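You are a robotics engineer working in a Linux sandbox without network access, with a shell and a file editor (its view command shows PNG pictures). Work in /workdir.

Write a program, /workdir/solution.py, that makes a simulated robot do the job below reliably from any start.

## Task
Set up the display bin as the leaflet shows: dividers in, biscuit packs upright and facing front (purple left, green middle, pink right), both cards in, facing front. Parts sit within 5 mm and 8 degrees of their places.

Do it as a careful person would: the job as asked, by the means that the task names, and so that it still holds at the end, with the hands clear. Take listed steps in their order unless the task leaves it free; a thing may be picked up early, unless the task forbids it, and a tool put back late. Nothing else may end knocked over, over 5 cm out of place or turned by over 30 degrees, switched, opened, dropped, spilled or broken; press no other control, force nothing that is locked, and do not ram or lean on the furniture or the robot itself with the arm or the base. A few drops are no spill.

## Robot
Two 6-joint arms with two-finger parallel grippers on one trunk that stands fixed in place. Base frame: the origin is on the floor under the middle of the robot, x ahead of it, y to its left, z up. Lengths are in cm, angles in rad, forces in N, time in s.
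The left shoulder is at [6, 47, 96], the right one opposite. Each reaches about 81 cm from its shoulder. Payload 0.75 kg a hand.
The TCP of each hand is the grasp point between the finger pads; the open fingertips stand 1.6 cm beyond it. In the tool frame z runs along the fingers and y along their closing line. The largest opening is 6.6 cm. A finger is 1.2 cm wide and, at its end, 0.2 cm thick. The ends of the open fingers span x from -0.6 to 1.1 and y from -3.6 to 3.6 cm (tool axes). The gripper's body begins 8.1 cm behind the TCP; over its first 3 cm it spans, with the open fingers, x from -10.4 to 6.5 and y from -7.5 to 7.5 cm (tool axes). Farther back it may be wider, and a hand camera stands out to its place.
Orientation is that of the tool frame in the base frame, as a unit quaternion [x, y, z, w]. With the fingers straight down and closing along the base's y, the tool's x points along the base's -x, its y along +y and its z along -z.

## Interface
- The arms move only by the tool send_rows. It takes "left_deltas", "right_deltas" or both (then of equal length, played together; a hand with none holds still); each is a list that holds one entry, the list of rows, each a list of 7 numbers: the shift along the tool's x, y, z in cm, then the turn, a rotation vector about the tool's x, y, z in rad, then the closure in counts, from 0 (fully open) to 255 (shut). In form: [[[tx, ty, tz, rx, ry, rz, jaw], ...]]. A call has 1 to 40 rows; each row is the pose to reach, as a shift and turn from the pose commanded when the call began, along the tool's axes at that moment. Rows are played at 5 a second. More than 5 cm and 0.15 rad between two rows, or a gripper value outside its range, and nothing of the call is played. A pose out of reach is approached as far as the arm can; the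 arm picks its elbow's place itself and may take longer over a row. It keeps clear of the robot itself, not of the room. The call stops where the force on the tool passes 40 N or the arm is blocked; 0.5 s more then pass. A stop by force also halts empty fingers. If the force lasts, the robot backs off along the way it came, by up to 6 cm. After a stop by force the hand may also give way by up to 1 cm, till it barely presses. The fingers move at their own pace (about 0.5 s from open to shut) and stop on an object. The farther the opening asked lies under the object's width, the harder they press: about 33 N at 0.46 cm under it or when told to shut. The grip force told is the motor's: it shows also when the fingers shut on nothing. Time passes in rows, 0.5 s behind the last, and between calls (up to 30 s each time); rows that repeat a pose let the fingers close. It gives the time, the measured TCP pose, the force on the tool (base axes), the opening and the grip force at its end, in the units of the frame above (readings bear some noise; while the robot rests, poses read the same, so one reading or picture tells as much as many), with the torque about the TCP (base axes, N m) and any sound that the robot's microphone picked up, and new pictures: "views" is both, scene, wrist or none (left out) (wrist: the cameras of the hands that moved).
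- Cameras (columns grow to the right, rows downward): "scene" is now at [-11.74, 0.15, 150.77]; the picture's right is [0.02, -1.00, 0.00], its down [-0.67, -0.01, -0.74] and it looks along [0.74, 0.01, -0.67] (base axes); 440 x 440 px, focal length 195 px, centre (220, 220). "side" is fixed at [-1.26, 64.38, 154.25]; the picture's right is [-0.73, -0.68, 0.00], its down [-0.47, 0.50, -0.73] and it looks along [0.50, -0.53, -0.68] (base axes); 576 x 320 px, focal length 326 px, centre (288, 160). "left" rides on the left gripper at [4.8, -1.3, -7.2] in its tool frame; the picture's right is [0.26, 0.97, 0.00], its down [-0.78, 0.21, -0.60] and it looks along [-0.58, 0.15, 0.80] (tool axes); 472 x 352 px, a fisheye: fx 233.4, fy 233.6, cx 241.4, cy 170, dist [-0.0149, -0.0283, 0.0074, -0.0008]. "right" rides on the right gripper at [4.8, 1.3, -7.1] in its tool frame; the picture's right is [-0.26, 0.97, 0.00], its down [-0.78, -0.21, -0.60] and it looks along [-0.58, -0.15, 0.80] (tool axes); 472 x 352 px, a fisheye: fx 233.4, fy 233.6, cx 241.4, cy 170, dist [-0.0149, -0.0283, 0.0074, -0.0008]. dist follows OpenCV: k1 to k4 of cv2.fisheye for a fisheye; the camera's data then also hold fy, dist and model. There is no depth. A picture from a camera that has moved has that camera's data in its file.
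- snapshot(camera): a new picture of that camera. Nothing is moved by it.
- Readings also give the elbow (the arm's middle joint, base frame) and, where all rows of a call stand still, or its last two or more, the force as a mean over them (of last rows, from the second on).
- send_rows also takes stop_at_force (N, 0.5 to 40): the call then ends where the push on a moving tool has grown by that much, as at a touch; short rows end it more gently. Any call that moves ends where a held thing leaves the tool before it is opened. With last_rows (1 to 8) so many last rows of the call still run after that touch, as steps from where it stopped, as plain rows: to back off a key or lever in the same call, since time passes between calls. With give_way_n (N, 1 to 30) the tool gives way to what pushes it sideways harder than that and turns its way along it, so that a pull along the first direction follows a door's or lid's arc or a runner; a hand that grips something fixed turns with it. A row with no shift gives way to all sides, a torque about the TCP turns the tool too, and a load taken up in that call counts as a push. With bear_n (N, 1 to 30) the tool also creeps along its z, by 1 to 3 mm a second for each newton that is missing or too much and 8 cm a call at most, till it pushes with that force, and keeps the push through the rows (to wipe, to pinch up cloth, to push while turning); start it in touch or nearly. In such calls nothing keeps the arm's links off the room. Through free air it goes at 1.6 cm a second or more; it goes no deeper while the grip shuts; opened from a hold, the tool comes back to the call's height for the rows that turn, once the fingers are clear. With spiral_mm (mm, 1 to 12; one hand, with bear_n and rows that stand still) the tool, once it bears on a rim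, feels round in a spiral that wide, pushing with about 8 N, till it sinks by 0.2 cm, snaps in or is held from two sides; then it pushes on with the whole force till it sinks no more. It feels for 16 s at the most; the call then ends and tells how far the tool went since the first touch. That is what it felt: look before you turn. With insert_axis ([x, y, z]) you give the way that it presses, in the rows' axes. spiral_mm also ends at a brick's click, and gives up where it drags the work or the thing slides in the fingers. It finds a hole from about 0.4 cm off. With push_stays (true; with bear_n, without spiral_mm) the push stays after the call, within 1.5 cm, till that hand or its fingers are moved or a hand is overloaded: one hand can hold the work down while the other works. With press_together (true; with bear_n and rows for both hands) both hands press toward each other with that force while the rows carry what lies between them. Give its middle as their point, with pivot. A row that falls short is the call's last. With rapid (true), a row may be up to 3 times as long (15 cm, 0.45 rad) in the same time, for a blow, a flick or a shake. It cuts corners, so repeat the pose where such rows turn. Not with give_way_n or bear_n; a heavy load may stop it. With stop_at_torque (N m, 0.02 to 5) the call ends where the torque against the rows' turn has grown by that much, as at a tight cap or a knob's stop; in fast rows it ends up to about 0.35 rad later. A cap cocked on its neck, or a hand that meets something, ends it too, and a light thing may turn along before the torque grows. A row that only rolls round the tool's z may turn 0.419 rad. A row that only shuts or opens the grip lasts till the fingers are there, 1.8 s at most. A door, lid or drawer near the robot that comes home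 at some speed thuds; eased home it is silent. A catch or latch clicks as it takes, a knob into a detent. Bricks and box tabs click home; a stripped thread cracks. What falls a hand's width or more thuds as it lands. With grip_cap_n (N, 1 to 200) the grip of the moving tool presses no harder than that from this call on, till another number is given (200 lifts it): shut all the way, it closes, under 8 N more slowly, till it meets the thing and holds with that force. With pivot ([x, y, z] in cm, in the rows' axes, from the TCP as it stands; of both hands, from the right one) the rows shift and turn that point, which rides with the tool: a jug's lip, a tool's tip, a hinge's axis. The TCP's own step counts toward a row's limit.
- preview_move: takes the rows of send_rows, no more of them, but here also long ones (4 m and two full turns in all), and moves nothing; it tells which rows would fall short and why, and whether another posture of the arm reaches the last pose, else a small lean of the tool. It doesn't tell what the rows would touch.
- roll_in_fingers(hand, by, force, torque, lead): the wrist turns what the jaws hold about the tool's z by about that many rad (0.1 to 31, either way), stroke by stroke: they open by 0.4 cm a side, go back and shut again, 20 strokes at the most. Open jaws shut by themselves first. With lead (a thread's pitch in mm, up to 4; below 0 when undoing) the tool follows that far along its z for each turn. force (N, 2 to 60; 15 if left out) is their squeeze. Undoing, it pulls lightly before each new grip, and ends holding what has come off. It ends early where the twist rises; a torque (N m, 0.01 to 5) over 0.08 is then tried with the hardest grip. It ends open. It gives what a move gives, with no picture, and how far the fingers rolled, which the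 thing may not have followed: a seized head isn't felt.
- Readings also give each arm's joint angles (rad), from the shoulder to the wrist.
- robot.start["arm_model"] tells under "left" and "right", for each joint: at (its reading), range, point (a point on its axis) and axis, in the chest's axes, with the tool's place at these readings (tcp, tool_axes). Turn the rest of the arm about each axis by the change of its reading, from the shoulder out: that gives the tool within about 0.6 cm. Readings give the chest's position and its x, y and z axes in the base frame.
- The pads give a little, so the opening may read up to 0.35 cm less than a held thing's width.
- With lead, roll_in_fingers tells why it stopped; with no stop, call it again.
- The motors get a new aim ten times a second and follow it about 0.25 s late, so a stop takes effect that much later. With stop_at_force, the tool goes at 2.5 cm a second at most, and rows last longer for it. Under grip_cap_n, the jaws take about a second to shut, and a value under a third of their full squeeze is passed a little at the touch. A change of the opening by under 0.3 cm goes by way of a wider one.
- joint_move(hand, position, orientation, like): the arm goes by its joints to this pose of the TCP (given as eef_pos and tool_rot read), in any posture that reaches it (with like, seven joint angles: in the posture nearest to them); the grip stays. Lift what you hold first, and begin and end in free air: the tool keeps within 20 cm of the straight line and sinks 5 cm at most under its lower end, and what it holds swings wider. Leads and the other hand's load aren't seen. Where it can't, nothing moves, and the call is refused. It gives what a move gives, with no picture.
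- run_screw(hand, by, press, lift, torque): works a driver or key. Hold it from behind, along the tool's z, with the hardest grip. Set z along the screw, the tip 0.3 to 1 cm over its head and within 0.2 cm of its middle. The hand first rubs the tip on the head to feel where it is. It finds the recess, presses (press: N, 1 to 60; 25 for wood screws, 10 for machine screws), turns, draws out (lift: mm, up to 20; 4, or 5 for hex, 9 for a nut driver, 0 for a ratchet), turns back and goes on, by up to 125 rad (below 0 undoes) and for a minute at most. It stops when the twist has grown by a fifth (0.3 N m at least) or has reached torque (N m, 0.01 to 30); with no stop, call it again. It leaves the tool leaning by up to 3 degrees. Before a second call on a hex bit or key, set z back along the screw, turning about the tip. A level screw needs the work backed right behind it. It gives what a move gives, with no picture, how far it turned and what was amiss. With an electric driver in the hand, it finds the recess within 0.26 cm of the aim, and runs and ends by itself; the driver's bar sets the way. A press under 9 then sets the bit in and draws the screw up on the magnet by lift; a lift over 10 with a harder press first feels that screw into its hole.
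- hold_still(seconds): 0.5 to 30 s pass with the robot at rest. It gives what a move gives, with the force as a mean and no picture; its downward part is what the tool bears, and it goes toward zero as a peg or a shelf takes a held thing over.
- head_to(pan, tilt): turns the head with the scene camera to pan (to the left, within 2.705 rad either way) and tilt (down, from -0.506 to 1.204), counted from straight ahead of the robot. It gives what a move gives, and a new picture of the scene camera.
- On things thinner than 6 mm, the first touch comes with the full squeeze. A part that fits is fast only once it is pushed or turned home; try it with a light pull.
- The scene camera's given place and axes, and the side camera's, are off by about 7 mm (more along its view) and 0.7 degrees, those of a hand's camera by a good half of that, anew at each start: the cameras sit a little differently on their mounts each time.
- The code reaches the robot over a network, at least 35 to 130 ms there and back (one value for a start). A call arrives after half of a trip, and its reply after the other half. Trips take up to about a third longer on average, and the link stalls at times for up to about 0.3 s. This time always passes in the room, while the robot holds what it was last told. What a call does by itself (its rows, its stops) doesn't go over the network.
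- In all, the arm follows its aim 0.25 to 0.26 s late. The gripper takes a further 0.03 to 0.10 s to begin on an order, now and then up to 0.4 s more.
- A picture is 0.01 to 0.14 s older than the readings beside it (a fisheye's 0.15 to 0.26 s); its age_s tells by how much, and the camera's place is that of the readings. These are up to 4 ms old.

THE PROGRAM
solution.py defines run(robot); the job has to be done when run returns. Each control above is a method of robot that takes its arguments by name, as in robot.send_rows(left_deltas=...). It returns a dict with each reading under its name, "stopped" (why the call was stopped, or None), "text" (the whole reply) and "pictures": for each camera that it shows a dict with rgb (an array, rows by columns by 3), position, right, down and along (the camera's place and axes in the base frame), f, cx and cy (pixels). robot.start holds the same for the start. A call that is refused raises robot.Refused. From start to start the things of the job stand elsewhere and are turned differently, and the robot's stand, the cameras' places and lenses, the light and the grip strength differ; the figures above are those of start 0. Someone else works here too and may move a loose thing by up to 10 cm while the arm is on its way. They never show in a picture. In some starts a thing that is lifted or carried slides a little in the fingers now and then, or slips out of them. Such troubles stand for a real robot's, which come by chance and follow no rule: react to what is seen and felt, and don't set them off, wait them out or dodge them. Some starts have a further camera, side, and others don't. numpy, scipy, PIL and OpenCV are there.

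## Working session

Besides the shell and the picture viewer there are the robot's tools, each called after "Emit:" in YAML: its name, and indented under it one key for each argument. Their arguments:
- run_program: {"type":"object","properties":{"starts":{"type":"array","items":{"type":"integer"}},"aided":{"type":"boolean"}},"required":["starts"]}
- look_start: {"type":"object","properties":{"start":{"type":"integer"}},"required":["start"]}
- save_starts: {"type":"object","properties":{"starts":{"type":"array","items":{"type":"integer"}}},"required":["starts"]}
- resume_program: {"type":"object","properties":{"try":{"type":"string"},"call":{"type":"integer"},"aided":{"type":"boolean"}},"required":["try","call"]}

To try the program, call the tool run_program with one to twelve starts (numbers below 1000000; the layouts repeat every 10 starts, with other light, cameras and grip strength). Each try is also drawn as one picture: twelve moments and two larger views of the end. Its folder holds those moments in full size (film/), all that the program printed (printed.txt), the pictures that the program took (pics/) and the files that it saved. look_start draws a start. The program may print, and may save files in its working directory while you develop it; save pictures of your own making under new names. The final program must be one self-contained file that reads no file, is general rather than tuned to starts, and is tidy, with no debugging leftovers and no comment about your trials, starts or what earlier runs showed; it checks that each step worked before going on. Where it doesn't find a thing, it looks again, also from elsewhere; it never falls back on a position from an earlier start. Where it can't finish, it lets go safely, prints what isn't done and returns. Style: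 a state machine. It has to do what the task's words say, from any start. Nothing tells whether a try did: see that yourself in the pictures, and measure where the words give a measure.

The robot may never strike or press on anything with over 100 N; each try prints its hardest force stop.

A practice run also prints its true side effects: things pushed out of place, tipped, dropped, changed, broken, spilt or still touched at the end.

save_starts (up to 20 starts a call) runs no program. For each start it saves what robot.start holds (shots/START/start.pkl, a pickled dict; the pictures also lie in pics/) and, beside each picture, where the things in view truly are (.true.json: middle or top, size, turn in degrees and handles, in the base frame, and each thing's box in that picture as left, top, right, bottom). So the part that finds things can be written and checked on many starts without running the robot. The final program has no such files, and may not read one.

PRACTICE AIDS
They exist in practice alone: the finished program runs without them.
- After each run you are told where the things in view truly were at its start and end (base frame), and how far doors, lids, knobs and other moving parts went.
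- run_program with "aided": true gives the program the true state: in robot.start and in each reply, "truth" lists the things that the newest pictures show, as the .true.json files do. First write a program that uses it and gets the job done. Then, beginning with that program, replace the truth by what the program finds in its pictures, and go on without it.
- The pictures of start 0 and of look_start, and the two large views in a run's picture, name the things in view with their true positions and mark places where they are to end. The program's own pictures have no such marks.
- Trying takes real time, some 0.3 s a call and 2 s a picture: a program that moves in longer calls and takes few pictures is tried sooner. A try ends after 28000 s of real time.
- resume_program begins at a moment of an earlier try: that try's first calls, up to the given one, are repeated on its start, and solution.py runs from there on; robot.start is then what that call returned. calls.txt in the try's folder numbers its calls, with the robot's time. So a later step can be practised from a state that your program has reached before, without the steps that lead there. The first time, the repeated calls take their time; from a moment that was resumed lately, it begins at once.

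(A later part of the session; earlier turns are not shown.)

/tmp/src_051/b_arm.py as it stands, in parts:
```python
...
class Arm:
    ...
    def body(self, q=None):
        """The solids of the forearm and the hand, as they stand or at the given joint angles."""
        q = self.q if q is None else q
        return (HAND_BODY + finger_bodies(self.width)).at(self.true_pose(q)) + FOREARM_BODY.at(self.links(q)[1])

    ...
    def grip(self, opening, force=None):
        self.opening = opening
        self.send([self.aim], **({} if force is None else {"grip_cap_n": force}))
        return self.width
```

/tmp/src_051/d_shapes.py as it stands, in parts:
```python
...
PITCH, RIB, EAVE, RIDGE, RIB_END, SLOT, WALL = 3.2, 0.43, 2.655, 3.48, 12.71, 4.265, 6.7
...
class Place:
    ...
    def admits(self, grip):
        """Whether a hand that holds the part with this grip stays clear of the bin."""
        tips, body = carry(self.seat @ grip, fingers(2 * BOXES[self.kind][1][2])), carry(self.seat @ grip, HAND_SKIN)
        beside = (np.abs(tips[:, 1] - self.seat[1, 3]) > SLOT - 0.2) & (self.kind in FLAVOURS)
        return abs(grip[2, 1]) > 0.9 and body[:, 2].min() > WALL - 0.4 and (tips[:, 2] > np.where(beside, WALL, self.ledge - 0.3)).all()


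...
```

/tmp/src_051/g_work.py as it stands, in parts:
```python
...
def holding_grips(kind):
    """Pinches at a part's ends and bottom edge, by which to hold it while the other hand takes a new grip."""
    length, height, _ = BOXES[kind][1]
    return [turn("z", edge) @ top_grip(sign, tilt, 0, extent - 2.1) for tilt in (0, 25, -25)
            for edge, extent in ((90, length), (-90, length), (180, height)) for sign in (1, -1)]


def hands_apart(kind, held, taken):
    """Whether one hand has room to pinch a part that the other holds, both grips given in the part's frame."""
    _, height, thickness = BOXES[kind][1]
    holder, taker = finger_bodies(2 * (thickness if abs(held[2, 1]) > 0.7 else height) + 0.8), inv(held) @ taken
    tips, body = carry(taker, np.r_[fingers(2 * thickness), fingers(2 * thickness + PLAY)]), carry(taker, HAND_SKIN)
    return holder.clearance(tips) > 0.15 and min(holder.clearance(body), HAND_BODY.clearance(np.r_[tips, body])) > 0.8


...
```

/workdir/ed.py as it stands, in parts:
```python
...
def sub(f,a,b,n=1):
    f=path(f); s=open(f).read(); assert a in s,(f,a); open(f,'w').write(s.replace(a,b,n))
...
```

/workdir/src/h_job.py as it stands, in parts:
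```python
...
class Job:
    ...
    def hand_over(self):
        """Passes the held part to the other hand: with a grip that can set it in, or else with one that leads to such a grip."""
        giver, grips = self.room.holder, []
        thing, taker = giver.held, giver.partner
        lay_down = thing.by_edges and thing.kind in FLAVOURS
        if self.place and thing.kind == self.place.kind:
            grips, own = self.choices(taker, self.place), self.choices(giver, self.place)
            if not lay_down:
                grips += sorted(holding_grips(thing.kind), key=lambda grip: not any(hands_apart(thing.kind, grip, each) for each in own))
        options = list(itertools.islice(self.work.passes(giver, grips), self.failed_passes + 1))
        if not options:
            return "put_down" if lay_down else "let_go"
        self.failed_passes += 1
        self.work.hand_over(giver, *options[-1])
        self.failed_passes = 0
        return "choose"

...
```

View /workdir/runs/051_start73/film.png

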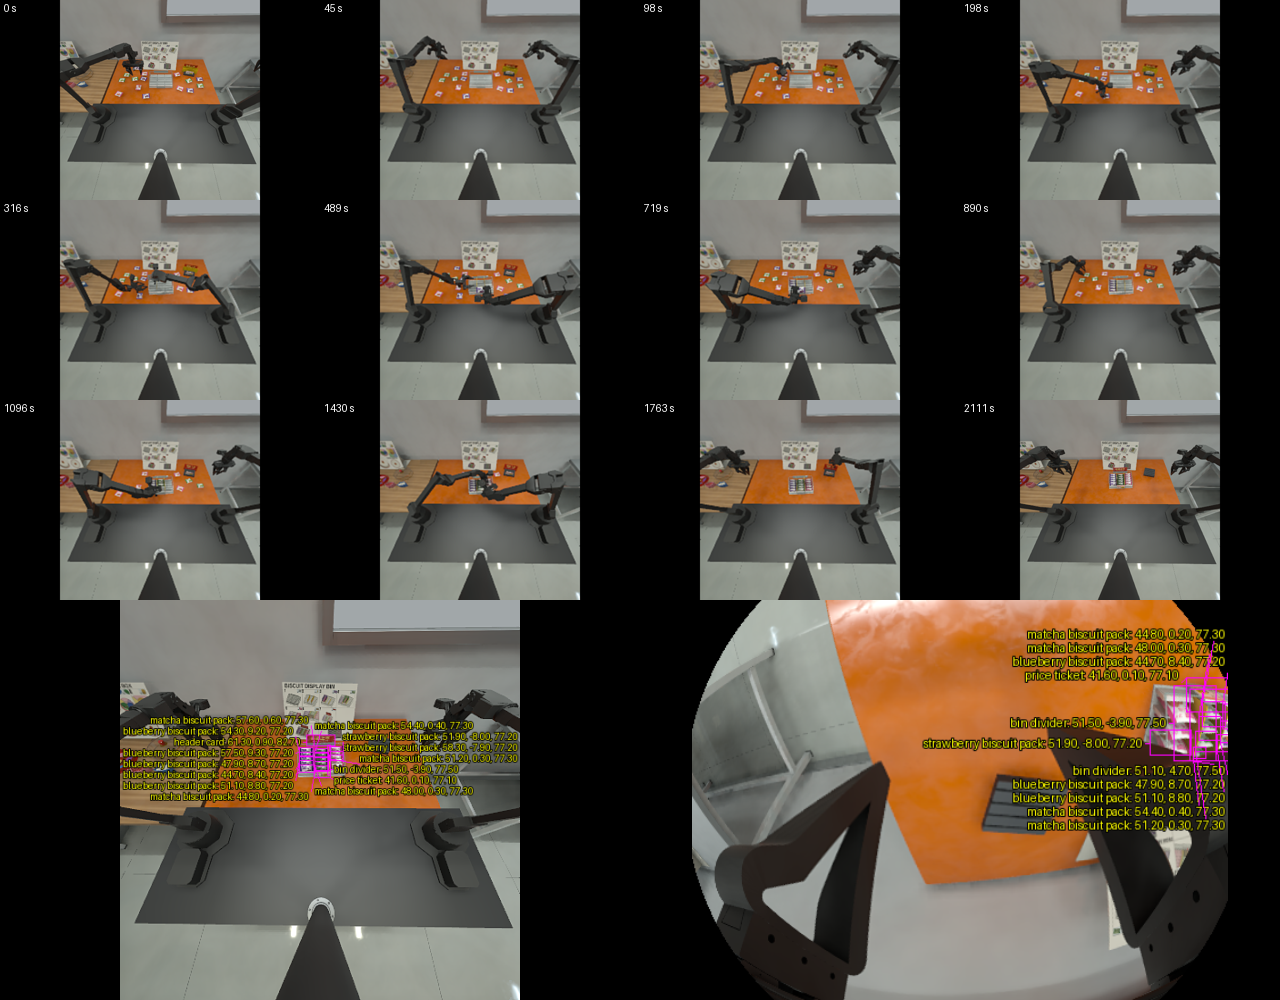

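```bash
cd /workdir; cat ed.py; cat build.py; cat src/a_geom.py src/b_arm.py
```

```text
import glob
def path(f): return glob.glob('/workdir/src/'+f+'*')[0] if '/' not in f else f
def sub(f,a,b,n=1):
    f=path(f); s=open(f).read(); assert a in s,(f,a); open(f,'w').write(s.replace(a,b,n))
def between(f,a,b,new):
    """replaces from the start of a up to (not including) b"""
    f=path(f); s=open(f).read(); i=s.index(a); j=s.index(b,i+1) if b else len(s); open(f,'w').write(s[:i]+new+s[j:])
"""build.py [final] [resume=RUN:CALL] [exp=FILE] [stop=EXPR] [quiet]"""
import sys, glob
from devtools import source
opt=dict((a.split('=',1)+[1])[:2] for a in sys.argv[1:]); s=source()
if 'final' not in opt:
    res=None
    if 'resume' in opt:
        r,c=opt['resume'].split(':'); res=sorted(glob.glob(f'/workdir/runs/{r}*/snaps/{int(c):04d}_*.pkl'))[-1]; print(res)
    s+=f'\nRESUME={res!r}\nSTOP={opt.get("stop")!r}\nVERBOSE={"quiet" not in opt}\nLIMIT={opt.get("limit",400)}\n'+open('/workdir/devtail.py').read()
    if 'exp' in opt: s+='\n'+open(opt['exp']).read()
compile(s,'solution.py','exec'); open('/workdir/solution.py','w').write(s); print(len(s.split('\n')),'lines')
"""Sets up the biscuit display bin: dividers, fifteen packs, price ticket and header card.

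Lengths are in cm. Poses are 4x4 matrices in the base frame. A part's own frame has x along
its length, y toward its top edge and z out of its face.
"""
import itertools
from collections import Counter

import cv2
import numpy as np
from scipy.spatial import ConvexHull
from scipy.spatial.transform import Rotation


class Trouble(Exception):
    """A step did not work out."""


# ---------------------------------------------------------------- frames


def rot(vector):
    return cv2.Rodrigues(np.asarray(vector, float))[0]


def rotvec(R):
    return Rotation.from_matrix(R).as_rotvec()


def frame(R=None, p=None):
    M = np.eye(4)
    if R is not None:
        M[:3, :3] = R
    if p is not None:
        M[:3, 3] = p
    return M


def shift(x=0.0, y=0.0, z=0.0):
    return frame(p=(x, y, z))


def turn(axis, degrees):
    return frame(rot(np.eye(3)["xyz".index(axis)] * np.radians(degrees)))


def flat(x, y, z, degrees):
    return shift(x, y, z) @ turn("z", degrees)


def raised(pose, cm):
    return shift(z=cm) @ pose


def inv(M):
    return frame(M[:3, :3].T, -M[:3, :3].T @ M[:3, 3])


def carry(M, points):
    return np.asarray(points, float) @ M[:3, :3].T + M[:3, 3]


def from_six(v):
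    return frame(rot(v[3:6]), v[:3])


def to_six(M):
    return np.r_[M[:3, 3], rotvec(M[:3, :3])]


def blend(A, B, part):
    return A @ from_six(to_six(inv(A) @ B) * part)


def apart(A, B):
    """Distance in cm and angle in degrees between two poses."""
    step = to_six(inv(A) @ B)
    return np.linalg.norm(step[:3]), np.degrees(np.linalg.norm(step[3:]))


def unit(v):
    v = np.asarray(v, float)
    return v / (np.linalg.norm(v, axis=-1, keepdims=True) + 1e-12)


def heading(M):
    """Turn of a frame's x axis about the vertical, in degrees."""
    return float(np.degrees(np.arctan2(M[1, 0], M[0, 0])))


def wrap(degrees):
    return (degrees + 180.0) % 360.0 - 180.0


def spread(cm, degrees):
    """Six standard deviations from those of the shifts and those of the turns."""
    return np.r_[np.broadcast_to(cm, 3), np.radians(np.broadcast_to(degrees, 3))]


def grid(*axes):
    return np.array(list(itertools.product(*axes)), float)


def skin(low, high, spacing):
    """Points all over the faces of a box."""
    points = grid(*(np.linspace(a, b, int((b - a) / spacing) + 2) for a, b in zip(low, high)))
    return points[(np.isclose(points, low) | np.isclose(points, high)).any(1)]


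class Solids:
    """A set of convex solids, each the points with normal . point <= offset for eight planes."""

    def __init__(self, normals=None, offsets=None):
        self.normals = np.zeros((0, 8, 3)) if normals is None else np.asarray(normals, float)
        self.offsets = np.zeros((0, 8)) if offsets is None else np.asarray(offsets, float)

    @staticmethod
    def box(low, high, bevels=()):
        """A box, with up to two more planes given as (normal, point)."""
        planes = [(n, high) for n in np.eye(3)] + [(-n, low) for n in np.eye(3)] + [(unit(n), p) for n, p in bevels]
        planes += planes[:8 - len(planes)]
        return Solids([[n for n, _ in planes]], [[np.dot(n, p) for n, p in planes]])

    def __add__(self, other):
        return Solids(np.concatenate([self.normals, other.normals]), np.concatenate([self.offsets, other.offsets]))

    def at(self, pose):
        normals = self.normals @ pose[:3, :3].T
        return Solids(normals, self.offsets + normals @ pose[:3, 3])

    def heights(self, points):
        return (points @ self.normals.reshape(-1, 3).T).reshape(len(points), -1, 8) - self.offsets

    def clearance(self, points):
        """The least distance of the points from the solids; below zero inside one."""
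        return self.heights(points).max(2).min() if len(self.offsets) else np.inf

    def hide(self, points, eye):
        """Which of the points cannot be seen from the eye."""
        if not len(self.offsets) or not len(points):
            return np.zeros(len(points), bool)
        near = self.heights(points) + 0.04
        slope = self.heights(eye[None]) + 0.04 - near
        crossing = -near / np.where(np.abs(slope) < 1e-9, 1e-9, slope)
        enter = np.where(slope < -1e-9, crossing, 0).max(2).clip(0)
        leave = np.where(slope >= -1e-9, crossing, 1).min(2).clip(None, 1)
        return (enter < leave).any(1)


# ---------------------------------------------------------------- arms

UPPER_ARM, FOREARM, HAND, CRANK = 30.594, 30.0, 19.97, np.arctan(0.2)
LOWEST = np.array([-2.9, -1.2, 0.45, -2.7, 0.3, -2.95])
HIGHEST = np.array([2.9, 1.168, 2.7, 2.7, 2.1, 2.95])
WIDEST = 6.6
# How far the true arm may differ from its readings: joint zeros, joint sag, foot, hand, hand's tilt.
ERROR_SIZES = np.r_[np.radians([1.2, 0.5, 0.5, 3.0, 3.0, 3.0]), np.radians([0.3, 0.2, 0.15, 0.15]),
                    spread(0.4, 0.25), spread(0.1, 0.15), np.radians([0.3, 0.3, 0.3])]


def finger_hulls(width):
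    """Corner points of the convex pieces of both fingers, in the tool frame."""
    tip = [(-0.15, 0, 1.65), (0.8, 0, 1.65), (0.8, 0.27, 1.65), (-0.15, 0.27, 1.65), (1.65, 1.95, -2.5),
           (1.65, 0.4, -2.5), (-3.0, 0.72, -6.1), (-3.0, 2.6, -6.1), (1.0, 0.72, -6.1), (1.0, 2.6, -6.1)]
    root = [(1.6, 0.4, -2.4), (1.6, 2.0, -2.4), (2.3, 0.45, -3.7), (2.3, 2.2, -3.7), (2.45, 0.5, -4.7),
            (2.45, 2.4, -4.7), (1.5, 0.5, -7.0), (1.5, 3.0, -7.0), (-2.9, 0.7, -7.0), (-2.9, 3.0, -7.0)]
    return [(np.array(piece) + [0, width / 2, 0]) * [1, side, 1] for side in (1, -1) for piece in (tip, root)]


def finger_skin(spacing):
    """Points along the edges of a shut finger on the +y side."""
    corners = [[(-0.15, 0, 1.65), (-3.0, 0.72, -6.1)], [(-0.15, 0.27, 1.65), (-3.0, 2.6, -6.1)],
               [(0.8, 0, 1.65), (1.65, 0.4, -2.5), (2.45, 0.5, -4.7)],
               [(0.8, 0.27, 1.65), (1.65, 1.95, -2.5), (2.45, 2.4, -4.7)]]
    return np.concatenate([np.linspace(a, b, int(abs(a[2] - b[2]) / spacing) + 1)
                           for line in corners for a, b in zip(line, line[1:])])


def fingers(opening, finger=finger_skin(0.5)):
    return np.r_[finger + [0, opening / 2, 0], (finger + [0, opening / 2, 0]) * [1, -1, 1]]


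FINGER_BODY = Solids.box([-3.0, 0, -7.0], [2.45, 3.0, 1.65],
                         [([-7.75, 0, 2.85], [-0.15, 0, 1.65]), ([0, 4.15, 1.68], [0, 0.27, 1.65])])
# The rail, the bracket, the motor and the camera of a hand, and the forearm.
HAND_BOXES = (([-3.4, -7.5, -11.5], [3.2, 7.5, -6.8]), ([-10.6, -2.8, -15], [0, 2.8, -8]),
              ([-4, -4.5, -22], [4.5, 4.5, -8]), ([3, -3, -10], [6.5, 3, -6.2]))
FOREARM_BOX = ([-5, -6, -3], [5, 6, 33])
HAND_SKIN = np.concatenate([skin(*box, 3.5) for box in HAND_BOXES])
HAND_BODY = sum((Solids.box(*box) for box in HAND_BOXES), Solids())
FOREARM_SKIN, FOREARM_BODY = skin(*FOREARM_BOX, 5.1), Solids.box(*FOREARM_BOX)


def finger_bodies(opening):
    finger = FINGER_BODY.at(shift(y=opening / 2))
    return finger + finger.at(np.diag([1.0, -1, 1, 1]))


class Arm:
    """One arm: its kinematics, what is known of its errors, and its moves."""

    def __init__(self, robot, side):
        self.robot, self.side = robot, side
        self.sign = 1.0 if side == "left" else -1.0
        start = robot.start
        self.shoulder = np.add(start["arm_model"][side]["point"][1], np.round(start["chest position"], 1))
        self.error = np.zeros(len(ERROR_SIZES))
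        self.aim, self.lost, self.held, self.partner = None, True, None, None
        self.way = np.zeros(6)
        self.opening = WIDEST
        self.note(start)
        self.goal = self.q
        picture = start["pictures"][side]
        axes = Rotation.from_matrix(np.stack([picture[key] for key in ("right", "down", "along")], 1))
        self.lens = Lens(picture)
        self.mount = inv(self.read_pose(self.q)) @ frame(axes.as_matrix(), picture["position"])

    def note(self, reply):
        R = Rotation.from_quat(reply[self.side + "_tool_rot"]).as_matrix()
        self.q = self.solve(frame(R, reply[self.side + "_eef_pos"]))
        self.width = reply[self.side + "_width"]
        if self.held:
            self.held.pose = self.pose @ self.held.grasp

    def links(self, q):
        """The frames of the turned shoulder, the forearm at the elbow, the wrist and the tool."""
        swung = frame(rot([0, 0, q[0]]), self.shoulder)
        elbow = swung @ frame(rot([0, q[1], 0])) @ frame(rot([0, q[2], 0]), [6.0, 0, 30.0])
        wrist = elbow @ frame(rot([0, 0, q[3]]), [0, 0, FOREARM]) @ frame(rot([0, q[4], 0]))
        return swung, elbow, wrist, wrist @ frame(rot([0, 0, q[5]]), [0, 0, HAND])

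    def read_pose(self, q):
        return self.links(q)[3]

    def solve(self, pose):
        """The joint angles at which the motors read this pose."""
        x, y, z = pose[:3, 3] - HAND * pose[:3, 2] - self.shoulder
        bend = np.arccos(np.clip((x * x + y * y + z * z - UPPER_ARM ** 2 - FOREARM ** 2)
                                 / (2 * UPPER_ARM * FOREARM), -1, 1))
        swing = np.arctan2(y, x)
        lean = np.arctan2(np.hypot(x, y), z) - np.arctan2(FOREARM * np.sin(bend), UPPER_ARM + FOREARM * np.cos(bend))
        M = (rot([0, 0, swing]) @ rot([0, lean + bend, 0])).T @ pose[:3, :3]
        return np.array([swing, lean - CRANK, bend + CRANK, np.arctan2(M[1, 2], M[0, 2]),
                         np.arccos(np.clip(M[2, 2], -1, 1)), np.arctan2(M[2, 1], -M[2, 0])])

    def loads(self, q):
        """Gravity's share on the shoulder, the elbow and the two first wrist joints."""
        swung, elbow, wrist, _ = self.links(q)
        hand = np.cross(wrist[:3, 2], [0, 0, -1.0])
        out = swung[:3, 0]
        shoulder = 0.02 * (elbow[:3, 3] - self.shoulder) @ out + 0.42 * elbow[:3, 2] @ out + 0.09 * hand @ swung[:3, 1]
        return np.array([shoulder, hand @ swung[:3, 1], hand @ elbow[:3, 2], hand @ wrist[:3, 1]])

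    def true_pose(self, q, error=None):
        e = (self.error if error is None else error) * ERROR_SIZES
        sag = np.r_[0, e[6:10] * (self.loads(q) - [0.8, 0.4, 0, 0.4]), 0]
        swung, _, _, tool = self.links(q + e[:6] + sag)
        foot = frame(p=self.shoulder)
        pose = foot @ from_six(e[10:16]) @ inv(foot) @ tool @ from_six(e[16:22])
        return frame(rot(swung[:3, :3] @ e[22:25]) @ pose[:3, :3], pose[:3, 3])

    @property
    def pose(self):
        return self.true_pose(self.q)

    def skin(self, q):
        """Points on the forearm, the hand and what it holds."""
        parts = [HAND_SKIN, fingers(self.width)]
        if self.held:
            parts.append(carry(self.held.grasp, self.held.skin))
        return np.r_[carry(self.true_pose(q), np.concatenate(parts)), carry(self.links(q)[1], FOREARM_SKIN)]

    def body(self, q=None):
        """The solids of the forearm and the hand, as they stand or at the given joint angles."""
        q = self.q if q is None else q
        return (HAND_BODY + finger_bodies(self.width)).at(self.true_pose(q)) + FOREARM_BODY.at(self.links(q)[1])

    def joints_for(self, pose, slack=0.0):
        """Joint angles that truly bring the tool to the pose, or None where it is out of reach."""
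        zeros = self.error[:6] * ERROR_SIZES[:6]
        aim = pose
        for _ in range(3):
            q = self.solve(aim) - zeros
            if (q < LOWEST - slack - 0.15).any() or (q > HIGHEST + slack + 0.15).any():
                return None
            miss = pose @ inv(self.true_pose(q))
            aim = miss @ aim
        q = self.solve(aim) - zeros
        inside = (q > LOWEST - slack).all() and (q < HIGHEST + slack).all()
        return q if inside else None

    def reserve(self, pose):
        """About how many cm the pose lies inside the arm's reach; below zero outside it."""
        q = self.solve(pose) - self.error[:6] * ERROR_SIZES[:6]
        wrist = np.linalg.norm(pose[:3, 3] - HAND * pose[:3, 2] - self.shoulder)
        return min(59.8 - wrist, 30 * (HIGHEST - q).min(), 30 * np.delete(q - LOWEST, 2).min())

    def over(self, pose, cm):
        """The pose raised, and drawn toward the shoulder as far as the arm's reach asks for."""
        pose = raised(pose, cm)
        return shift(*unit((self.shoulder - pose[:3, 3]) * [1, 1, 0]) * np.clip(-self.reserve(pose), 0, 2.5)) @ pose

    def command(self, q, way):
        """The pose to ask for so that the joints, moving the given ways, come to rest at q."""
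        load = self.loads(q)
        sag = np.array([0, 1 + 25 * load[0], 5.4 + 3.6 * load[1], 9.5 * load[2], 1 + 4.6 * load[3], 0])
        friction = np.array([1.7, 2.8 + 13.7 * load[0], 7.2 + 2.1 * load[1], 2.3, 3.0, 3.3])
        asked = q + (way * friction - sag) / 1000
        asked[1] = min(asked[1], HIGHEST[1] + 0.02)
        asked[2] = max(asked[2], 0.3)
        return self.read_pose(asked)

    def sync(self):
        """Makes the commanded pose known again; the hand has to be in free air."""
        aim = self.command(self.q, np.zeros(6))
        quaternion = Rotation.from_matrix(aim[:3, :3]).as_quat()
        try:
            self.note(self.robot.joint_move(hand=self.side, position=aim[:3, 3].tolist(), orientation=quaternion.tolist()))
        except self.robot.Refused:
            aim = self.read_pose(self.q)
        self.aim, self.goal, self.way, self.lost = aim, self.q, np.zeros(6), False

    def send(self, aims, **options):
        """Plays commanded poses as rows. Returns whether all were played."""
        poses = []
        for aim in aims:
            last = poses[-1] if poses else self.aim
            cm, degrees = apart(last, aim)
            count = int(max(cm / 4.6, degrees / 8.0)) + 1
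            poses += [blend(last, aim, (i + 1) / count) for i in range(count)]
        jaw = 255 * (1 - self.opening / WIDEST)
        while poses:
            rows = [to_six(inv(self.aim) @ pose) for pose in poses[:40]]
            count = next((i for i, row in enumerate(rows) if np.linalg.norm(row[3:]) > 2.0), len(rows))
            rows = [[*map(float, row), float(jaw)] for row in rows[:count]]
            reply = self.robot.send_rows(**{self.side + "_deltas": [rows]}, **options)
            self.note(reply)
            self.aim, poses = poses[count - 1], poses[count:]
            if reply["stopped"] or "out of reach" in reply["text"]:
                # That resets the commanded poses of both hands.
                for arm in (self, self.partner):
                    arm.note(reply)
                    arm.aim, arm.goal, arm.way, arm.lost = arm.command(arm.q, np.zeros(6)), arm.q, np.zeros(6), True
                return False
        return True

    def follow(self, path, **options):
        """Moves through a list of joint angles, making up for the joints' sag and friction."""
        aims = []
        for q in path:
            self.way = np.clip(self.way + (q - self.goal) / 0.002, -1, 1)
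            self.goal = q
            aims.append(self.command(q, self.way))
        return self.send(aims, **options)

    def joint_path(self, q, start=None):
        start = self.goal if start is None else start
        count = int(np.max(np.abs(q - start) * [16, 16, 12, 9, 9, 8])) + 2
        parts = np.arange(1, count + 1) / count
        return [start + (q - start) * part for part in 0.5 * parts + 0.25 * (1 - np.cos(np.pi * parts))]

    def lines(self, poses, step):
        """Moves along straight lines through the poses, by so many cm a row."""
        path = []
        for start, end in zip([self.true_pose(self.goal), *poses], poses):
            cm, degrees = apart(start, end)
            count = int(max(cm / step, degrees / (5 * step))) + 1
            path += [self.joints_for(blend(start, end, (i + 1) / count), 0.05) for i in range(count)]
        if any(q is None for q in path):
            raise Trouble(f"the {self.side} hand cannot reach along its way")
        if not self.follow(path):
            raise Trouble(f"the {self.side} hand was stopped")

    def line(self, pose, step=1.5):
        self.lines([pose], step)

    def haul(self, pose):
        """Goes to the pose against a steady drag, asking for as much more as the hand has lagged."""
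        start = self.pose
        for part in [*np.linspace(0, 1, int(apart(start, pose)[0] / 1.5) + 2)[1:], 1]:
            lag = np.clip((self.true_pose(self.goal) - self.pose)[:3, 3], -1.5, 1.5)
            self.line(shift(*lag) @ blend(start, pose, part), 0.5)

    def miss(self, pose, points):
        """How far points that ride with the tool are from where they would be with the tool at the pose."""
        return np.linalg.norm(carry(self.pose, points) - carry(pose, points), axis=1).max()

    def settle(self, pose, tolerance, points=((0, 0, 1.0),), tries=5):
        """Corrects the hand's place by its readings."""
        q, extra = self.joints_for(pose, 0.04), np.zeros(6)
        for _ in range(tries):
            if q is None or self.miss(pose, points) < tolerance:
                break
            left = q - self.q
            extra = np.where(extra * left > 0, extra, 0) + 0.35 * left
            self.goal, self.way = q, np.clip(left / 0.002, -1, 1)
            self.send([self.command(q + extra, self.way)])
        return self.miss(pose, points)

    def grip(self, opening, force=None):
        self.opening = opening
        self.send([self.aim], **({} if force is None else {"grip_cap_n": force}))
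        return self.width
```

```bash
cd /workdir; cat > /tmp/e1.py <<'E'
from ed import *
sub('d','''        return abs(grip[2, 1]) > 0.9 and body[:, 2].min() > WALL - 0.4 and (tips[:, 2] > np.where(beside, WALL, self.ledge - 0.3)).all()
''','''        lowest = np.where(beside, WALL - 0.45, self.ledge - 0.3)
        return abs(grip[2, 1]) > 0.9 and body[:, 2].min() > WALL - 0.4 and (tips[:, 2] > lowest).all()
''')
sub('h','''        """Passes the held part to the other hand: with a grip that can set it in, or else with one that leads to such a grip."""
''','''        """Passes the held part to the other hand: with a grip that can set it in, or with one that leads to such a grip.

        Where a task drags on, the part is led to the hand that has more ways to set it in.
        """
''')
sub('h','''            if not lay_down:
                grips += sorted(holding_grips(thing.kind), key=lambda grip: not any(hands_apart(thing.kind, grip, each) for each in own))
''','''            if not lay_down:
                holding = sorted(holding_grips(thing.kind), key=lambda grip: not any(hands_apart(thing.kind, grip, each) for each in own))
                grips = holding + grips if self.rounds[self.task] > 6 and len(grips) < len(own) else grips + holding
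''')
E
python /tmp/e1.py; cat src/c_vision.py; sed -n 1,205p src/d_shapes.py
```

```text
# ---------------------------------------------------------------- pictures

# Each kind of edge is a fall, from inside to outside, of one of these mixes of red, green and blue.
KINDS = {
    "dark": lambda r, g, b: -np.sqrt(np.maximum(np.maximum(r, g), b)) / 4,
    "light": lambda r, g, b: np.sqrt((r + g + b) / 3) / 4,
    "grey": lambda r, g, b: 3 * (b - r) / (r + g + b),
    "white": lambda r, g, b: np.sqrt(np.minimum(np.minimum(r, g), b)) / 7,
    "ink": lambda r, g, b: -np.sqrt(np.minimum(np.minimum(r, g), b)) / 7,
    "orange": lambda r, g, b: 1.5 * (r - b) / (r + g + b),
    "purple": lambda r, g, b: 2.5 * (b - g) / (r + g + b),
    "green": lambda r, g, b: 2.5 * (g - r) / (r + g + b),
    "pink": lambda r, g, b: 3.5 * (b - g) / (r + g + b),
    "yellow": lambda r, g, b: 4 * (g - b - 1.2 * np.maximum(0, r - g)) / cv2.blur(r + g + b, (25, 25)),
    "red": lambda r, g, b: 3 * (r - 2 * g + b) / cv2.blur(r + g + b, (25, 25)),
}
# Nearer than this, the shapes' own roughness counts for more than the pixels do.
NEAREST = 19.0


def sample(image, uv):
    """Values of an image at any array of pixel positions."""
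    points = np.asarray(uv, np.float32).reshape(-1, 2)
    padded = np.resize(points, (len(points) // 250 + 1, 250, 2))
    values = cv2.remap(image, padded, None, cv2.INTER_LINEAR, borderMode=cv2.BORDER_REPLICATE)
    return values.reshape(-1, *image.shape[2:])[:len(points)].reshape(*np.shape(uv)[:-1], *image.shape[2:])


class Edges:
    """Points on a thing's edges, with the edge's direction, the way inward and the edge's kind."""

    def __init__(self, points=(), along=(), inward=(), kinds=()):
        self.points, self.along, self.inward = (np.reshape(a, (-1, 3)).astype(float) for a in (points, along, inward))
        self.kinds = np.asarray(kinds, "U8")

    @staticmethod
    def line(a, b, count, inward, kind):
        a, b = np.asarray(a, float), np.asarray(b, float)
        points = a + (b - a) * ((np.arange(count) + 0.5) / count)[:, None]
        return Edges(points, [unit(b - a)] * count, [unit(inward)] * count, [kind] * count)

    @staticmethod
    def patch(left, right, bottom, top, spacing, kind):
        corners = np.array([[left, bottom, 0], [right, bottom, 0], [right, top, 0], [left, top, 0]])
        return Edges.join([Edges.line(a, b, int(np.linalg.norm(b - a) / spacing), np.cross([0, 0, 1], b - a), kind)
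                           for a, b in zip(corners, np.roll(corners, -1, 0))])

    @staticmethod
    def join(parts):
        return Edges(*(np.concatenate(field) for field in zip(*(part.fields() for part in [Edges(), *parts]))))

    def fields(self):
        return self.points, self.along, self.inward, self.kinds

    def __getitem__(self, keep):
        return Edges(*(field[keep] for field in self.fields()))

    def at(self, pose):
        R = pose[:3, :3]
        return Edges(carry(pose, self.points), self.along @ R.T, self.inward @ R.T, self.kinds)


class Lens:
    """The fisheye of a hand's camera."""

    def __init__(self, picture):
        self.focal = np.array([picture["f"], picture["fy"]])
        self.centre = np.array([picture["cx"], picture["cy"]])
        self.bend = np.r_[picture["dist"][::-1], 1.0]
        self.frame = np.zeros(np.shape(picture["rgb"])[:2], np.uint8)
        cv2.circle(self.frame, tuple(int(c) for c in self.centre), 230, 1, -1)
        self.frame[:3] = self.frame[-3:] = self.frame[:, :3] = self.frame[:, -3:] = 0

    def project(self, points):
        """Pixels of points given in the camera's frame."""
        radius = np.hypot(points[..., 0], points[..., 1]) + 1e-9
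        angle = np.minimum(np.arctan2(radius, points[..., 2]), 1.5)
        scale = angle * np.polyval(self.bend, angle * angle) / radius
        return self.centre + self.focal * points[..., :2] * scale[..., None]

    def rays(self, uv):
        xy = (uv - self.centre) / self.focal
        bent = np.linalg.norm(xy, axis=-1) + 1e-9
        angle = np.minimum(bent, 1.3)
        for _ in range(8):
            angle = np.minimum(bent / np.polyval(self.bend, angle * angle), 1.5)
        return np.concatenate([xy * (np.sin(angle) / bent)[..., None], np.cos(angle)[..., None]], -1)

    def free(self, mount, width):
        """The part of the picture that the hand itself does not cover."""
        to_camera, covered = inv(mount), np.zeros_like(self.frame)
        for piece in finger_hulls(width):
            for face in carry(to_camera, piece)[ConvexHull(piece).simplices]:
                rim = np.linspace(face, np.roll(face, 1, 0), 6).transpose(1, 0, 2)[::-1].reshape(-1, 3)
                cv2.fillPoly(covered, [self.project(rim).round().astype(np.int32)], 1)
        rail = self.project(carry(to_camera, np.linspace([-3.2, -14, -6.3], [-3.2, 14, -6.3], 20)))
        cv2.fillPoly(covered, [np.r_[rail, rail[::-1] + [0, 400]].round().astype(np.int32)], 1)
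        return (self.frame > cv2.dilate(covered, np.ones((5, 5), np.uint8))).astype(np.float32)


class View:
    """A picture of a hand's camera, with the arm's state when it was taken."""

    def __init__(self, arm, picture):
        self.arm, self.lens, self.q, self.width = arm, arm.lens, arm.q, arm.width
        self.rgb = cv2.GaussianBlur(np.asarray(picture["rgb"], np.float32), (0, 0), 0.8) + 6
        self.maps = {}
        self.refresh()

    def refresh(self):
        """Takes over the arm's newest calibration."""
        self.pose = self.arm.true_pose(self.q) @ self.arm.mount
        self.free = self.lens.free(self.arm.mount, self.width)

    @property
    def eye(self):
        return self.pose[:3, 3]

    def map(self, kind):
        if kind not in self.maps:
            self.maps[kind] = KINDS[kind](*cv2.split(self.rgb))
        return self.maps[kind]

    def pixels(self, points):
        return self.lens.project(carry(inv(self.pose), points))

    def blank(self, points):
        """Leaves out the part of the picture that these points span."""
        if carry(inv(self.pose), points)[:, 2].min() > 0:
            hull = cv2.convexHull(self.pixels(points).round().astype(np.int32))
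            cv2.polylines(cv2.fillConvexPoly(self.free, hull, 0), [hull], True, 0, 7)

    def shade(self, solids):
        """Leaves out the part of the picture that these solids cover."""
        rows, columns = self.free.shape
        rays = self.lens.rays(grid(range(2, rows, 4), range(2, columns, 4))[:, ::-1])
        hidden = solids.hide(carry(self.pose, 100 * rays), self.eye).reshape(rows // 4, -1)
        self.free *= cv2.resize(1 - hidden.astype(np.float32), (columns, rows)) > 0.99

    def match(self, edges, reach, free):
        """Seeks edges (in the camera's frame) across their direction, up to reach pixels away.

        Returns the normal of the plane of sight through each edge found, a weight for it,
        and which edges lie in the free part of the picture.
        """
        uv = self.lens.project(edges.points)
        tangent = unit(self.lens.project(edges.points + 0.01 * edges.along) - uv)
        normal = tangent[:, ::-1] * [-1, 1]
        inside = ((self.lens.project(edges.points + 0.01 * edges.inward) - uv) * normal).sum(1)
        normal *= np.where(inside > 0, -1, 1)[:, None]
        steps = np.arange(-reach - 1, reach + 1.01, 0.5)
        across = uv[:, None] + steps[:, None] * normal[:, None]
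        probes = across[:, :, None] + np.array([-1.5, 0, 1.5])[:, None] * tangent[:, None, None]
        profile = np.zeros(across.shape[:2])
        for kind in set(edges.kinds):
            profile[edges.kinds == kind] = sample(self.map(kind), probes[edges.kinds == kind]).mean(2)
        fall, steps = profile[:, :-4] - profile[:, 4:], steps[2:-2]
        peak = (fall[:, 1:-1] >= fall[:, :-2]) & (fall[:, 1:-1] > fall[:, 2:]) & (sample(free, across[:, 3:-3]) > 0.99)
        merit = np.where(peak, fall[:, 1:-1] * np.exp(-(steps[1:-1] / reach) ** 2), -1)
        row, best = np.arange(len(uv)), merit.argmax(1)
        a, b, c = (fall[row, best + i] for i in range(3))
        offset = steps[best + 1] + 0.5 * np.clip(0.5 * (a - c) / np.minimum(a - 2 * b + c, -1e-9), -1, 1)
        found = uv + offset[:, None] * normal
        seen = sample(free, uv) > 0.99
        planes = unit(np.cross(self.lens.rays(found - tangent), self.lens.rays(found + tangent)))
        return planes, np.clip(b / 0.25, 0, 1) * (merit[row, best] > 0.03) * seen, seen


class Fit:
    """Fits the edges of a shape to pictures.

    shape(eye, view) gives the edges that show from the eye, in the thing's frame. The pose
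    starts from, and is held by the deviations sigma (along the thing's own axes) near, the guess.
    screens holds, for each view, the solids that may hide edges.
    """

    def __init__(self, shape, views, guess, sigma, reaches=(8, 5, 3, 2.5), screens=(), own=False):
        self.pose = guess
        prior = np.diag(1 / np.asarray(sigma) ** 2)
        for reach in reaches:
            sights = [self.sight(shape, view, reach, solids, own) for view, solids in itertools.zip_longest(views, screens)]
            points, eyes, planes, weights = (np.concatenate(field) for field in zip(*sights))
            scale = max(0.5, reach / 3.5)
            for _ in range(3):
                R, lines = self.pose[:3, :3], carry(self.pose, points) - eyes
                ranges = np.linalg.norm(lines, axis=1).clip(0 if own else NEAREST)
                normals = planes * (views[0].lens.focal[0] / ranges)[:, None]
                misses = (lines * normals).sum(1)
                J = np.c_[normals @ R, np.cross(points, normals @ R)]
                W = weights / (1 + (misses / scale) ** 2) ** 2 / (2 * scale) ** 2
                self.information, self.slope = J.T @ (J * W[:, None]), J.T @ (W * misses)
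                pull = prior @ to_six(inv(guess) @ self.pose)
                step = -np.linalg.solve(self.information + prior, self.slope + pull)
                self.slope = self.slope + self.information @ step
                self.pose = self.pose @ from_six(step)
        self.count = len(points)
        self.hits = float((np.minimum(2 * weights, 1) * (np.abs(misses) < max(1.2, 0.4 * reaches[-1]))).sum())
        self.score = self.hits / max(self.count, 1)
        self.sigma = np.sqrt(np.diag(np.linalg.inv(self.information + prior)))

    def sight(self, shape, view, reach, screens, own):
        camera = view.arm.mount if own else view.pose
        edges = shape(carry(inv(self.pose), camera[:3, 3]), view)
        if screens is not None:
            edges = edges[~screens.hide(carry(self.pose, edges.points), camera[:3, 3])]
        free = view.lens.frame.astype(np.float32) if own else view.free
        planes, weights, seen = view.match(edges.at(inv(camera) @ self.pose), reach, free)
        return edges.points[seen], np.tile(camera[:3, 3], (seen.sum(), 1)), planes[seen] @ camera[:3, :3].T, weights[seen]


def sharpness(edges, eye, sigma):
    """How well these edges, seen from the eye (both in the thing's frame), pin down a pose that is known to sigma."""
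    lines = edges.points - eye
    normals = unit(np.cross(lines, edges.along)) * (100 / np.linalg.norm(lines, axis=1))[:, None]
    J = np.c_[normals, np.cross(edges.points, normals)] * sigma
    return np.linalg.slogdet(np.eye(6) + J.T @ J)[1] / 2


def seek(shape, views, guess, moves, width, screens=None):
    """The three best of many moves of a guess, judged by the contrast this far to both sides of the shape's edges."""
    scores = np.zeros(len(moves))
    for view in views:
        edges = shape(carry(inv(guess), view.eye), view)
        if screens is not None:
            edges = edges[~screens.hide(carry(guess, edges.points), view.eye)]
        to_camera = (inv(view.pose) @ guess @ moves).astype(np.float32)
        for kind in set(edges.kinds):
            some = edges[edges.kinds == kind]
            sides = np.array([some.points + width * some.inward, some.points - width * some.inward], np.float32)
            uv = view.lens.project(sides[:, None] @ to_camera[:, :3, :3].transpose(0, 2, 1) + to_camera[:, None, :3, 3])
            inside, outside = sample(view.map(kind), uv)
            scores += (np.clip(inside - outside, -0.1, 0.4) * sample(view.free, uv).min(0)).sum(1)
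    return guess @ moves[np.argsort(-scores)[:3]]


def slides(cm, step, degrees):
    """Shifts along x and y, and turns about z, that cover a range."""
    count, turns = round(cm / step), round(degrees / (6 * step))
    shifts = np.tile(np.eye(4), ((2 * count + 1) ** 2, 1, 1))
    shifts[:, :2, 3] = grid(*[np.arange(-count, count + 1) * step] * 2)
    return np.concatenate([shifts @ turn("z", 6 * step * i) for i in range(-turns, turns + 1)])


def scatter(cm, degrees):
    """Moves of about this size in all directions."""
    steps = np.random.default_rng(0).normal(size=(2500, 6)) * spread(cm, degrees)
    return np.array([from_six(step) for step in steps])


def plan_view(view, height, low, high, scale):
    """The picture laid onto a level plane; rows run along x and columns along y.

    Returns the colours, where they are known, and the place of every pixel.
    """
    x, y = np.meshgrid(*(np.arange(a, b, 1 / scale) for a, b in zip(low, high)), indexing="ij")
    points = np.stack([x, y, np.full_like(x, height)], -1)
    uv = view.pixels(points).astype(np.float32)
    steep = unit(view.eye - points)[..., 2] > 0.4
    known = (cv2.remap(view.free, uv, None, cv2.INTER_LINEAR) > 0.99) & steep
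    return cv2.remap(view.rgb, uv, None, cv2.INTER_LINEAR), known, points


# ---------------------------------------------------------------- shapes

FLAVOURS = {"purple": (0.43, 0.27, 0.68), "green": (0.33, 0.62, 0.27), "pink": (0.93, 0.43, 0.63)}
# Half sizes of a pack, and of the biscuits inside its thin rim.
PACK, CORE = np.array([3.8, 2.9, 1.05]), np.array([2.6, 1.9, 1.0])
# Half sizes of the flat parts, and the kind of edge that they make.
PLATES = {"ticket": ([4.25, 2.5, 0.15], "white"), "divider": ([8.9, 3.1, 0.15], "yellow"),
          "header": ([8.0, 3.75, 0.15], "red")}
CARDS, BEVEL = ("ticket", "header"), np.array([0.07, 0.06, 0.03])
# The print: discs as middle and radius, and patches as left, right, bottom and top.
BISCUITS = ((-0.25, -1.28, 0.97), (1.38, -0.88, 1.11))
BARCODE, BAR, SEAM = (-1.95, -0.82, 0.3, 1.68), (1.75, 2.05, 0.25, 1.55), (-2.4, 2.82, -0.12, 0.12)
PRICE, BAND = (0.74, 3.83, -2.03, 0.32), (-3.97, 3.97, 1.44, 2.27)
# How white the patches are on the face (1) and the back (-1) of a part; later ones cover earlier ones.
PATCHES = {("pack", 1): [(-2.82, 2.82, -2.75, 2.75, 1), (-2.45, 0.13, 1.55, 2.27, 0.25), (-2.35, 1.35, 0.45, 1.27, 0.7)],
           ("pack", -1): [(-2.82, 2.82, -2.75, 2.75, 1), (-2.2, 2.2, -2.0, -0.4, 0.85), (-0.35, 2.05, 0.2, 1.7, 0.85),
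                          (*BARCODE, 0.45), (*BAR, 0.4), (*SEAM, 0.5)],
           ("ticket", 1): [(-4.25, 4.25, -2.5, 2.5, 1), (-3.7, 0.6, -2.0, 1.2, 0.7), (*PRICE, 0.1), (*BAND, 0.55)],
           ("header", 1): [(-5.3, 5.3, 0.4, 2.9, 0.4), (-4.5, 4.5, -0.9, 0.0, 0.6)]}
# The ways in which a part fits its own outline.
WAYS_ROUND = [np.eye(4), turn("z", 180), turn("x", 180), turn("y", 180)]
# The bin and the rack have x toward their back, y to the left and z up from the table.
UPRIGHT = frame(np.array([[0, 0, -1], [-1, 0, 0], [0, 1, 0]]))
RACK = np.array([6.15, 6.4, 2.0])
STOCK = ("ticket", "divider", "divider", "header")
PITCH, RIB, EAVE, RIDGE, RIB_END, SLOT, WALL = 3.2, 0.43, 2.655, 3.48, 12.71, 4.265, 6.7
FLOOR, SEAT = np.array([9.42, 13.18, 0.2]), 0.4


def finger_edges(width):
    parts = []
    for side in (1, -1):
        at = lambda x, out, z: [x, side * (width / 2 + out + 0.02), z]
        parts += [Edges.line(at(-0.24, 0, 1.35), at(-2.536, 0.636, -5), 16, [1, 0, 0], "dark"),
                  Edges.line(at(0.61, 0, 1.62), at(0.01, 0, 1.63), 5, [0, 0, -1], "dark"),
                  Edges.line(at(0.76, 0.256, 1.62), at(1.62, 1.94, -2.5), 14, [-1, -0.3 * side, 0], "dark")]
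    return Edges.join(parts)


def pillow(x, y):
    """Half the thickness of a pack."""
    return (PACK[2] * np.clip(1 - np.abs(x / 3.6) ** 2.2, 0, 1) ** 1.25
            * np.clip(1 - np.abs(y / 2.9) ** 8.6, 0, 1) ** 5.8)


def pack_print(side):
    """The edges of the print on a pack's face or back, and the surface's normal at each."""
    parts = [Edges.line([2.82 * s, -2, 0], [2.82 * s, 2, 0], 8, [-s, 0, 0], "white") for s in (1, -1)]
    if side > 0:
        parts.append(Edges.line([-2.3, 1.55, 0], [0, 1.55, 0], 4, [0, -1, 0], "white"))
        for (x, y, radius), (first, last) in zip(BISCUITS, ((85, 310), (-105, 140))):
            angles = np.radians(np.linspace(first, last, 10))
            out = np.c_[np.cos(angles), np.sin(angles), 0 * angles]
            parts.append(Edges([x, y, 0] + radius * out, np.cross([0, 0, 1], out), out, ["white"] * 10))
    else:
        parts += [Edges.patch(*BARCODE, 0.55, "ink"), Edges.patch(*BAR, 0.6, "ink"), Edges.patch(*SEAM, 0.85, "ink")]
    edges = Edges.join(parts)
    x, y, _ = edges.points.T
    edges.points[:, 2] = side * pillow(x, y)
    normals = unit(np.c_[pillow(x - 0.1, y) - pillow(x + 0.1, y), pillow(x, y - 0.1) - pillow(x, y + 0.1), 0 * x + 0.2 * side])
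    for direction in (edges.along, edges.inward):
        direction[:, 2] = -(direction[:, :2] * normals[:, :2]).sum(1) / normals[:, 2]
    return edges, normals


PRINTS = {side: pack_print(side) for side in (1, -1)}


def print_shape(eye, view=None):
    edges, normals = PRINTS[1 if eye[2] > 0 else -1]
    return edges[(unit(eye - edges.points) * normals).sum(1) > 0.4]


def pack_shape(flavour):
    def shape(eye, view=None):
        parts = [print_shape(eye)]
        for s in (1, -1):
            if abs(eye[2]) > 0.65 * (3.75 - s * eye[0]):
                parts.append(Edges.line([3.75 * s, -2.6, 0], [3.75 * s, 2.6, 0], 8, [-s, 0, 0], flavour))
            if abs(eye[2]) > 0.9 * (2.87 - s * eye[1]):
                for end in (1, -1):
                    parts.append(Edges.line([3.0 * end, 2.87 * s, 0], [3.6 * end, 2.87 * s, 0], 2, [0, -s, 0], flavour))
        return Edges.join(parts)
    return shape


def outline(low, high, eye, kind, spacing=0.8):
    """The edges of a box that stand against what is behind it."""
    low, high, parts = np.asarray(low, float), np.asarray(high, float), []
    for axis in range(3):
        j, k = (axis + 1) % 3, (axis + 2) % 3
        for sj, sk in itertools.product((1, -1), repeat=2):
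            a = low.copy()
            a[j], a[k] = (high if sj > 0 else low)[j], (high if sk > 0 else low)[k]
            b = a.copy()
            b[axis] = high[axis]
            count = int((high[axis] - low[axis]) / spacing)
            if count and (sj * (eye[j] - a[j]) > 0) != (sk * (eye[k] - a[k]) > 0):
                parts.append(Edges.line(a, b, count, -sj * np.eye(3)[j] - sk * np.eye(3)[k], kind))
    return Edges.join(parts)


def plate_shape(kind):
    half, edge = np.subtract(PLATES[kind][0], BEVEL), PLATES[kind][1]
    return lambda eye, view=None: outline(np.negative(half), half, eye, edge, 0.5)


def ticket_shape(eye, view=None):
    """The yellow price box and the red band on the ticket's face, or its outline where the face does not show."""
    if unit(eye)[2] < 0.3:
        return plate_shape("ticket")(eye)
    return Edges.join([Edges.patch(*PRICE, 0.4, "yellow"), Edges.patch(*BAND, 0.4, "red")]).at(shift(z=0.15))


def rack_shape(eye, view=None):
    return outline(-RACK * [1, 1, 0], RACK, eye, "dark", 0.4)


def groove(index, along=0.0, lean=0.0):
    """The pose, in the rack's frame, of the plate that stands in this groove."""
    return shift(3.0 * index - 4.5, along, 1.2) @ turn("y", lean) @ UPRIGHT @ shift(y=PLATES[STOCK[index]][0][1] - 0.7)


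def group_shape(members):
    """The shape of several things, given as (kind, pose), that may hide each other."""
    solids = [(RIBS if kind == "bin" else SOLIDS[kind]).at(pose) for kind, pose in members]
    others = [sum(solids[:i] + solids[i + 1:], Solids()) for i in range(len(members))]

    def shape(eye, view=None):
        parts = [SHAPES[kind](carry(inv(pose), eye)).at(pose) for kind, pose in members]
        return Edges.join([edges[~screens.hide(edges.points, eye)] for edges, screens in zip(parts, others)])
    return shape


def bin_model():
    """All edges of the bin's ribs and floor, the side of its rib that each is on, and its role."""
    parts, sides, roles = [], [], []

    def add(role, side, *line):
        parts.append(Edges.line(*line))
        sides.extend([side] * line[2])
        roles.extend([role] * line[2])

    for x, s in itertools.product((np.arange(6) - 2.5) * PITCH, (1, -1)):
        face, down = x + s * RIB, np.array([s * RIB, 0, EAVE - RIDGE])
        for a, b in ((0.4 - RIB_END, -SLOT - 0.7), (0.7 - SLOT, SLOT - 0.7), (SLOT + 0.7, RIB_END - 0.4)):
            add("ridge", s, [x, a, RIDGE], [x, b, RIDGE], 4, down, "light")
            add("roof", s, [face, a, EAVE], [face, b, EAVE], 4, -down, "light")
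        for y, t in itertools.product((SLOT, -SLOT), (1, -1)):
            add("roof", s, [face, y + 0.19 * t, EAVE], [x, y + 0.4 * t, RIDGE], 2, [0, t, 0], "light")
            add("face", s, [face, y + 0.15 * t, 1.0], [face, y + 0.15 * t, 2.5], 2, [0, t, 0], "light")
        for t in (1, -1):
            add("roof", s, [face, t * RIB_END, EAVE], [x, t * RIB_END, RIDGE], 2, [0, -t, 0], "grey")
            add("face", s, [face, t * RIB_END, 0.6], [face, t * RIB_END, EAVE], 3, [0, -t, 0], "grey")
    x, y, z = FLOOR
    for s in (1, -1):
        add("floor", 0, [0.5 - x, s * y, z], [x - 0.5, s * y, z], 14, [0, -s, 0], "grey")
        for t in (1, -1):
            add("floor", 0, [s * x, t * (y - 0.5), z], [s * x, t * 5.5, z], 6, [-s, 0, 0], "grey")
    return Edges.join(parts), np.array(sides), np.array(roles)


BIN_EDGES, BIN_SIDES, BIN_ROLES = bin_model()
RIBS = sum((Solids.box([x - RIB, -RIB_END, 0], [x + RIB, RIB_END, RIDGE],
                       [([s * (RIDGE - EAVE), 0, RIB], [x, 0, RIDGE]) for s in (1, -1)])
            for x in (np.arange(6) - 2.5) * PITCH), Solids())


def bin_shape(eye, view=None):
    points = BIN_EDGES.points
    sight = unit(eye - points)
    roof = lambda s: (sight[:, 0] * s * (RIDGE - EAVE) + sight[:, 2] * RIB) / np.hypot(RIDGE - EAVE, RIB)
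    shows = np.select([BIN_ROLES == "ridge", BIN_ROLES == "roof", BIN_ROLES == "face"],
                      [(roof(BIN_SIDES) > 0.25) & (roof(-BIN_SIDES) < 0), roof(BIN_SIDES) > 0.25,
                       sight[:, 0] * BIN_SIDES > 0.2], True)
    behind = points - sight * ((points[:, 2] - FLOOR[2]) / sight[:, 2])[:, None]
    against_table = (np.abs(behind[:, 1]) > FLOOR[1] + 0.15) & (sight[:, 1] * points[:, 1] < 0)
    shows &= (BIN_EDGES.kinds != "grey") | (BIN_ROLES == "floor") | against_table
    edges = BIN_EDGES[shows]
    return edges[~RIBS.hide(edges.points, eye)]


# The robot's own platform, which overhangs the table, and its mast.
PLATFORM = Solids.box([-60, -80, 77.3], [18.2, 80, 83.5]) + Solids.box([-30, -12, 80], [-3, 12, 170])

# The leaflet's frame lies at the middle of its foot; it leans back.
LEAFLET, LEAFLET_UP = 21.0, np.array([0.5, 0, 0.866])
LEAFLET_EDGES = Edges.join([Edges.line([0, -LEAFLET, 0], [0, LEAFLET, 0], 40, LEAFLET_UP, "white"),
                            *(Edges.line([0, y, 0], [0, y, 0] + 14 * LEAFLET_UP, 14, [0, -y, 0], "white")
                              for y in (LEAFLET, -LEAFLET))])

# The brink, a side edge of the table, has x along it and y inward.
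BRINK_EDGES = Edges.line([-20, 0, 0], [20, 0, 0], 50, [0, 1, 0], "orange")

SHAPES = {"leaflet": lambda eye, view=None: LEAFLET_EDGES, "brink": lambda eye, view=None: BRINK_EDGES,
          "bin": bin_shape, "rack": rack_shape, **{kind: pack_shape(kind) for kind in FLAVOURS},
          "ticket": ticket_shape, "divider": plate_shape("divider"), "header": plate_shape("header")}
BOXES = {"bin": ([-10.6, -13.3, 0], [10.8, 13.3, 7.5]), "rack": (-RACK * [1, 1, 0], RACK),
         **{kind: (-PACK, PACK) for kind in FLAVOURS},
         **{kind: (np.negative(half), half) for kind, (half, _) in PLATES.items()}}
SOLIDS = {**{kind: Solids.box(*box) for kind, box in BOXES.items()},
          "bin": Solids.box(*BOXES["bin"], [([-0.33, 0, 1], [0, 0, 7.0])]),
          "leaflet": Solids.box([-0.7, -LEAFLET - 1, 0], [25, LEAFLET + 1, 32], [(np.cross(LEAFLET_UP, [0, 1, 0]), [-0.7, 0, 0])])}
```

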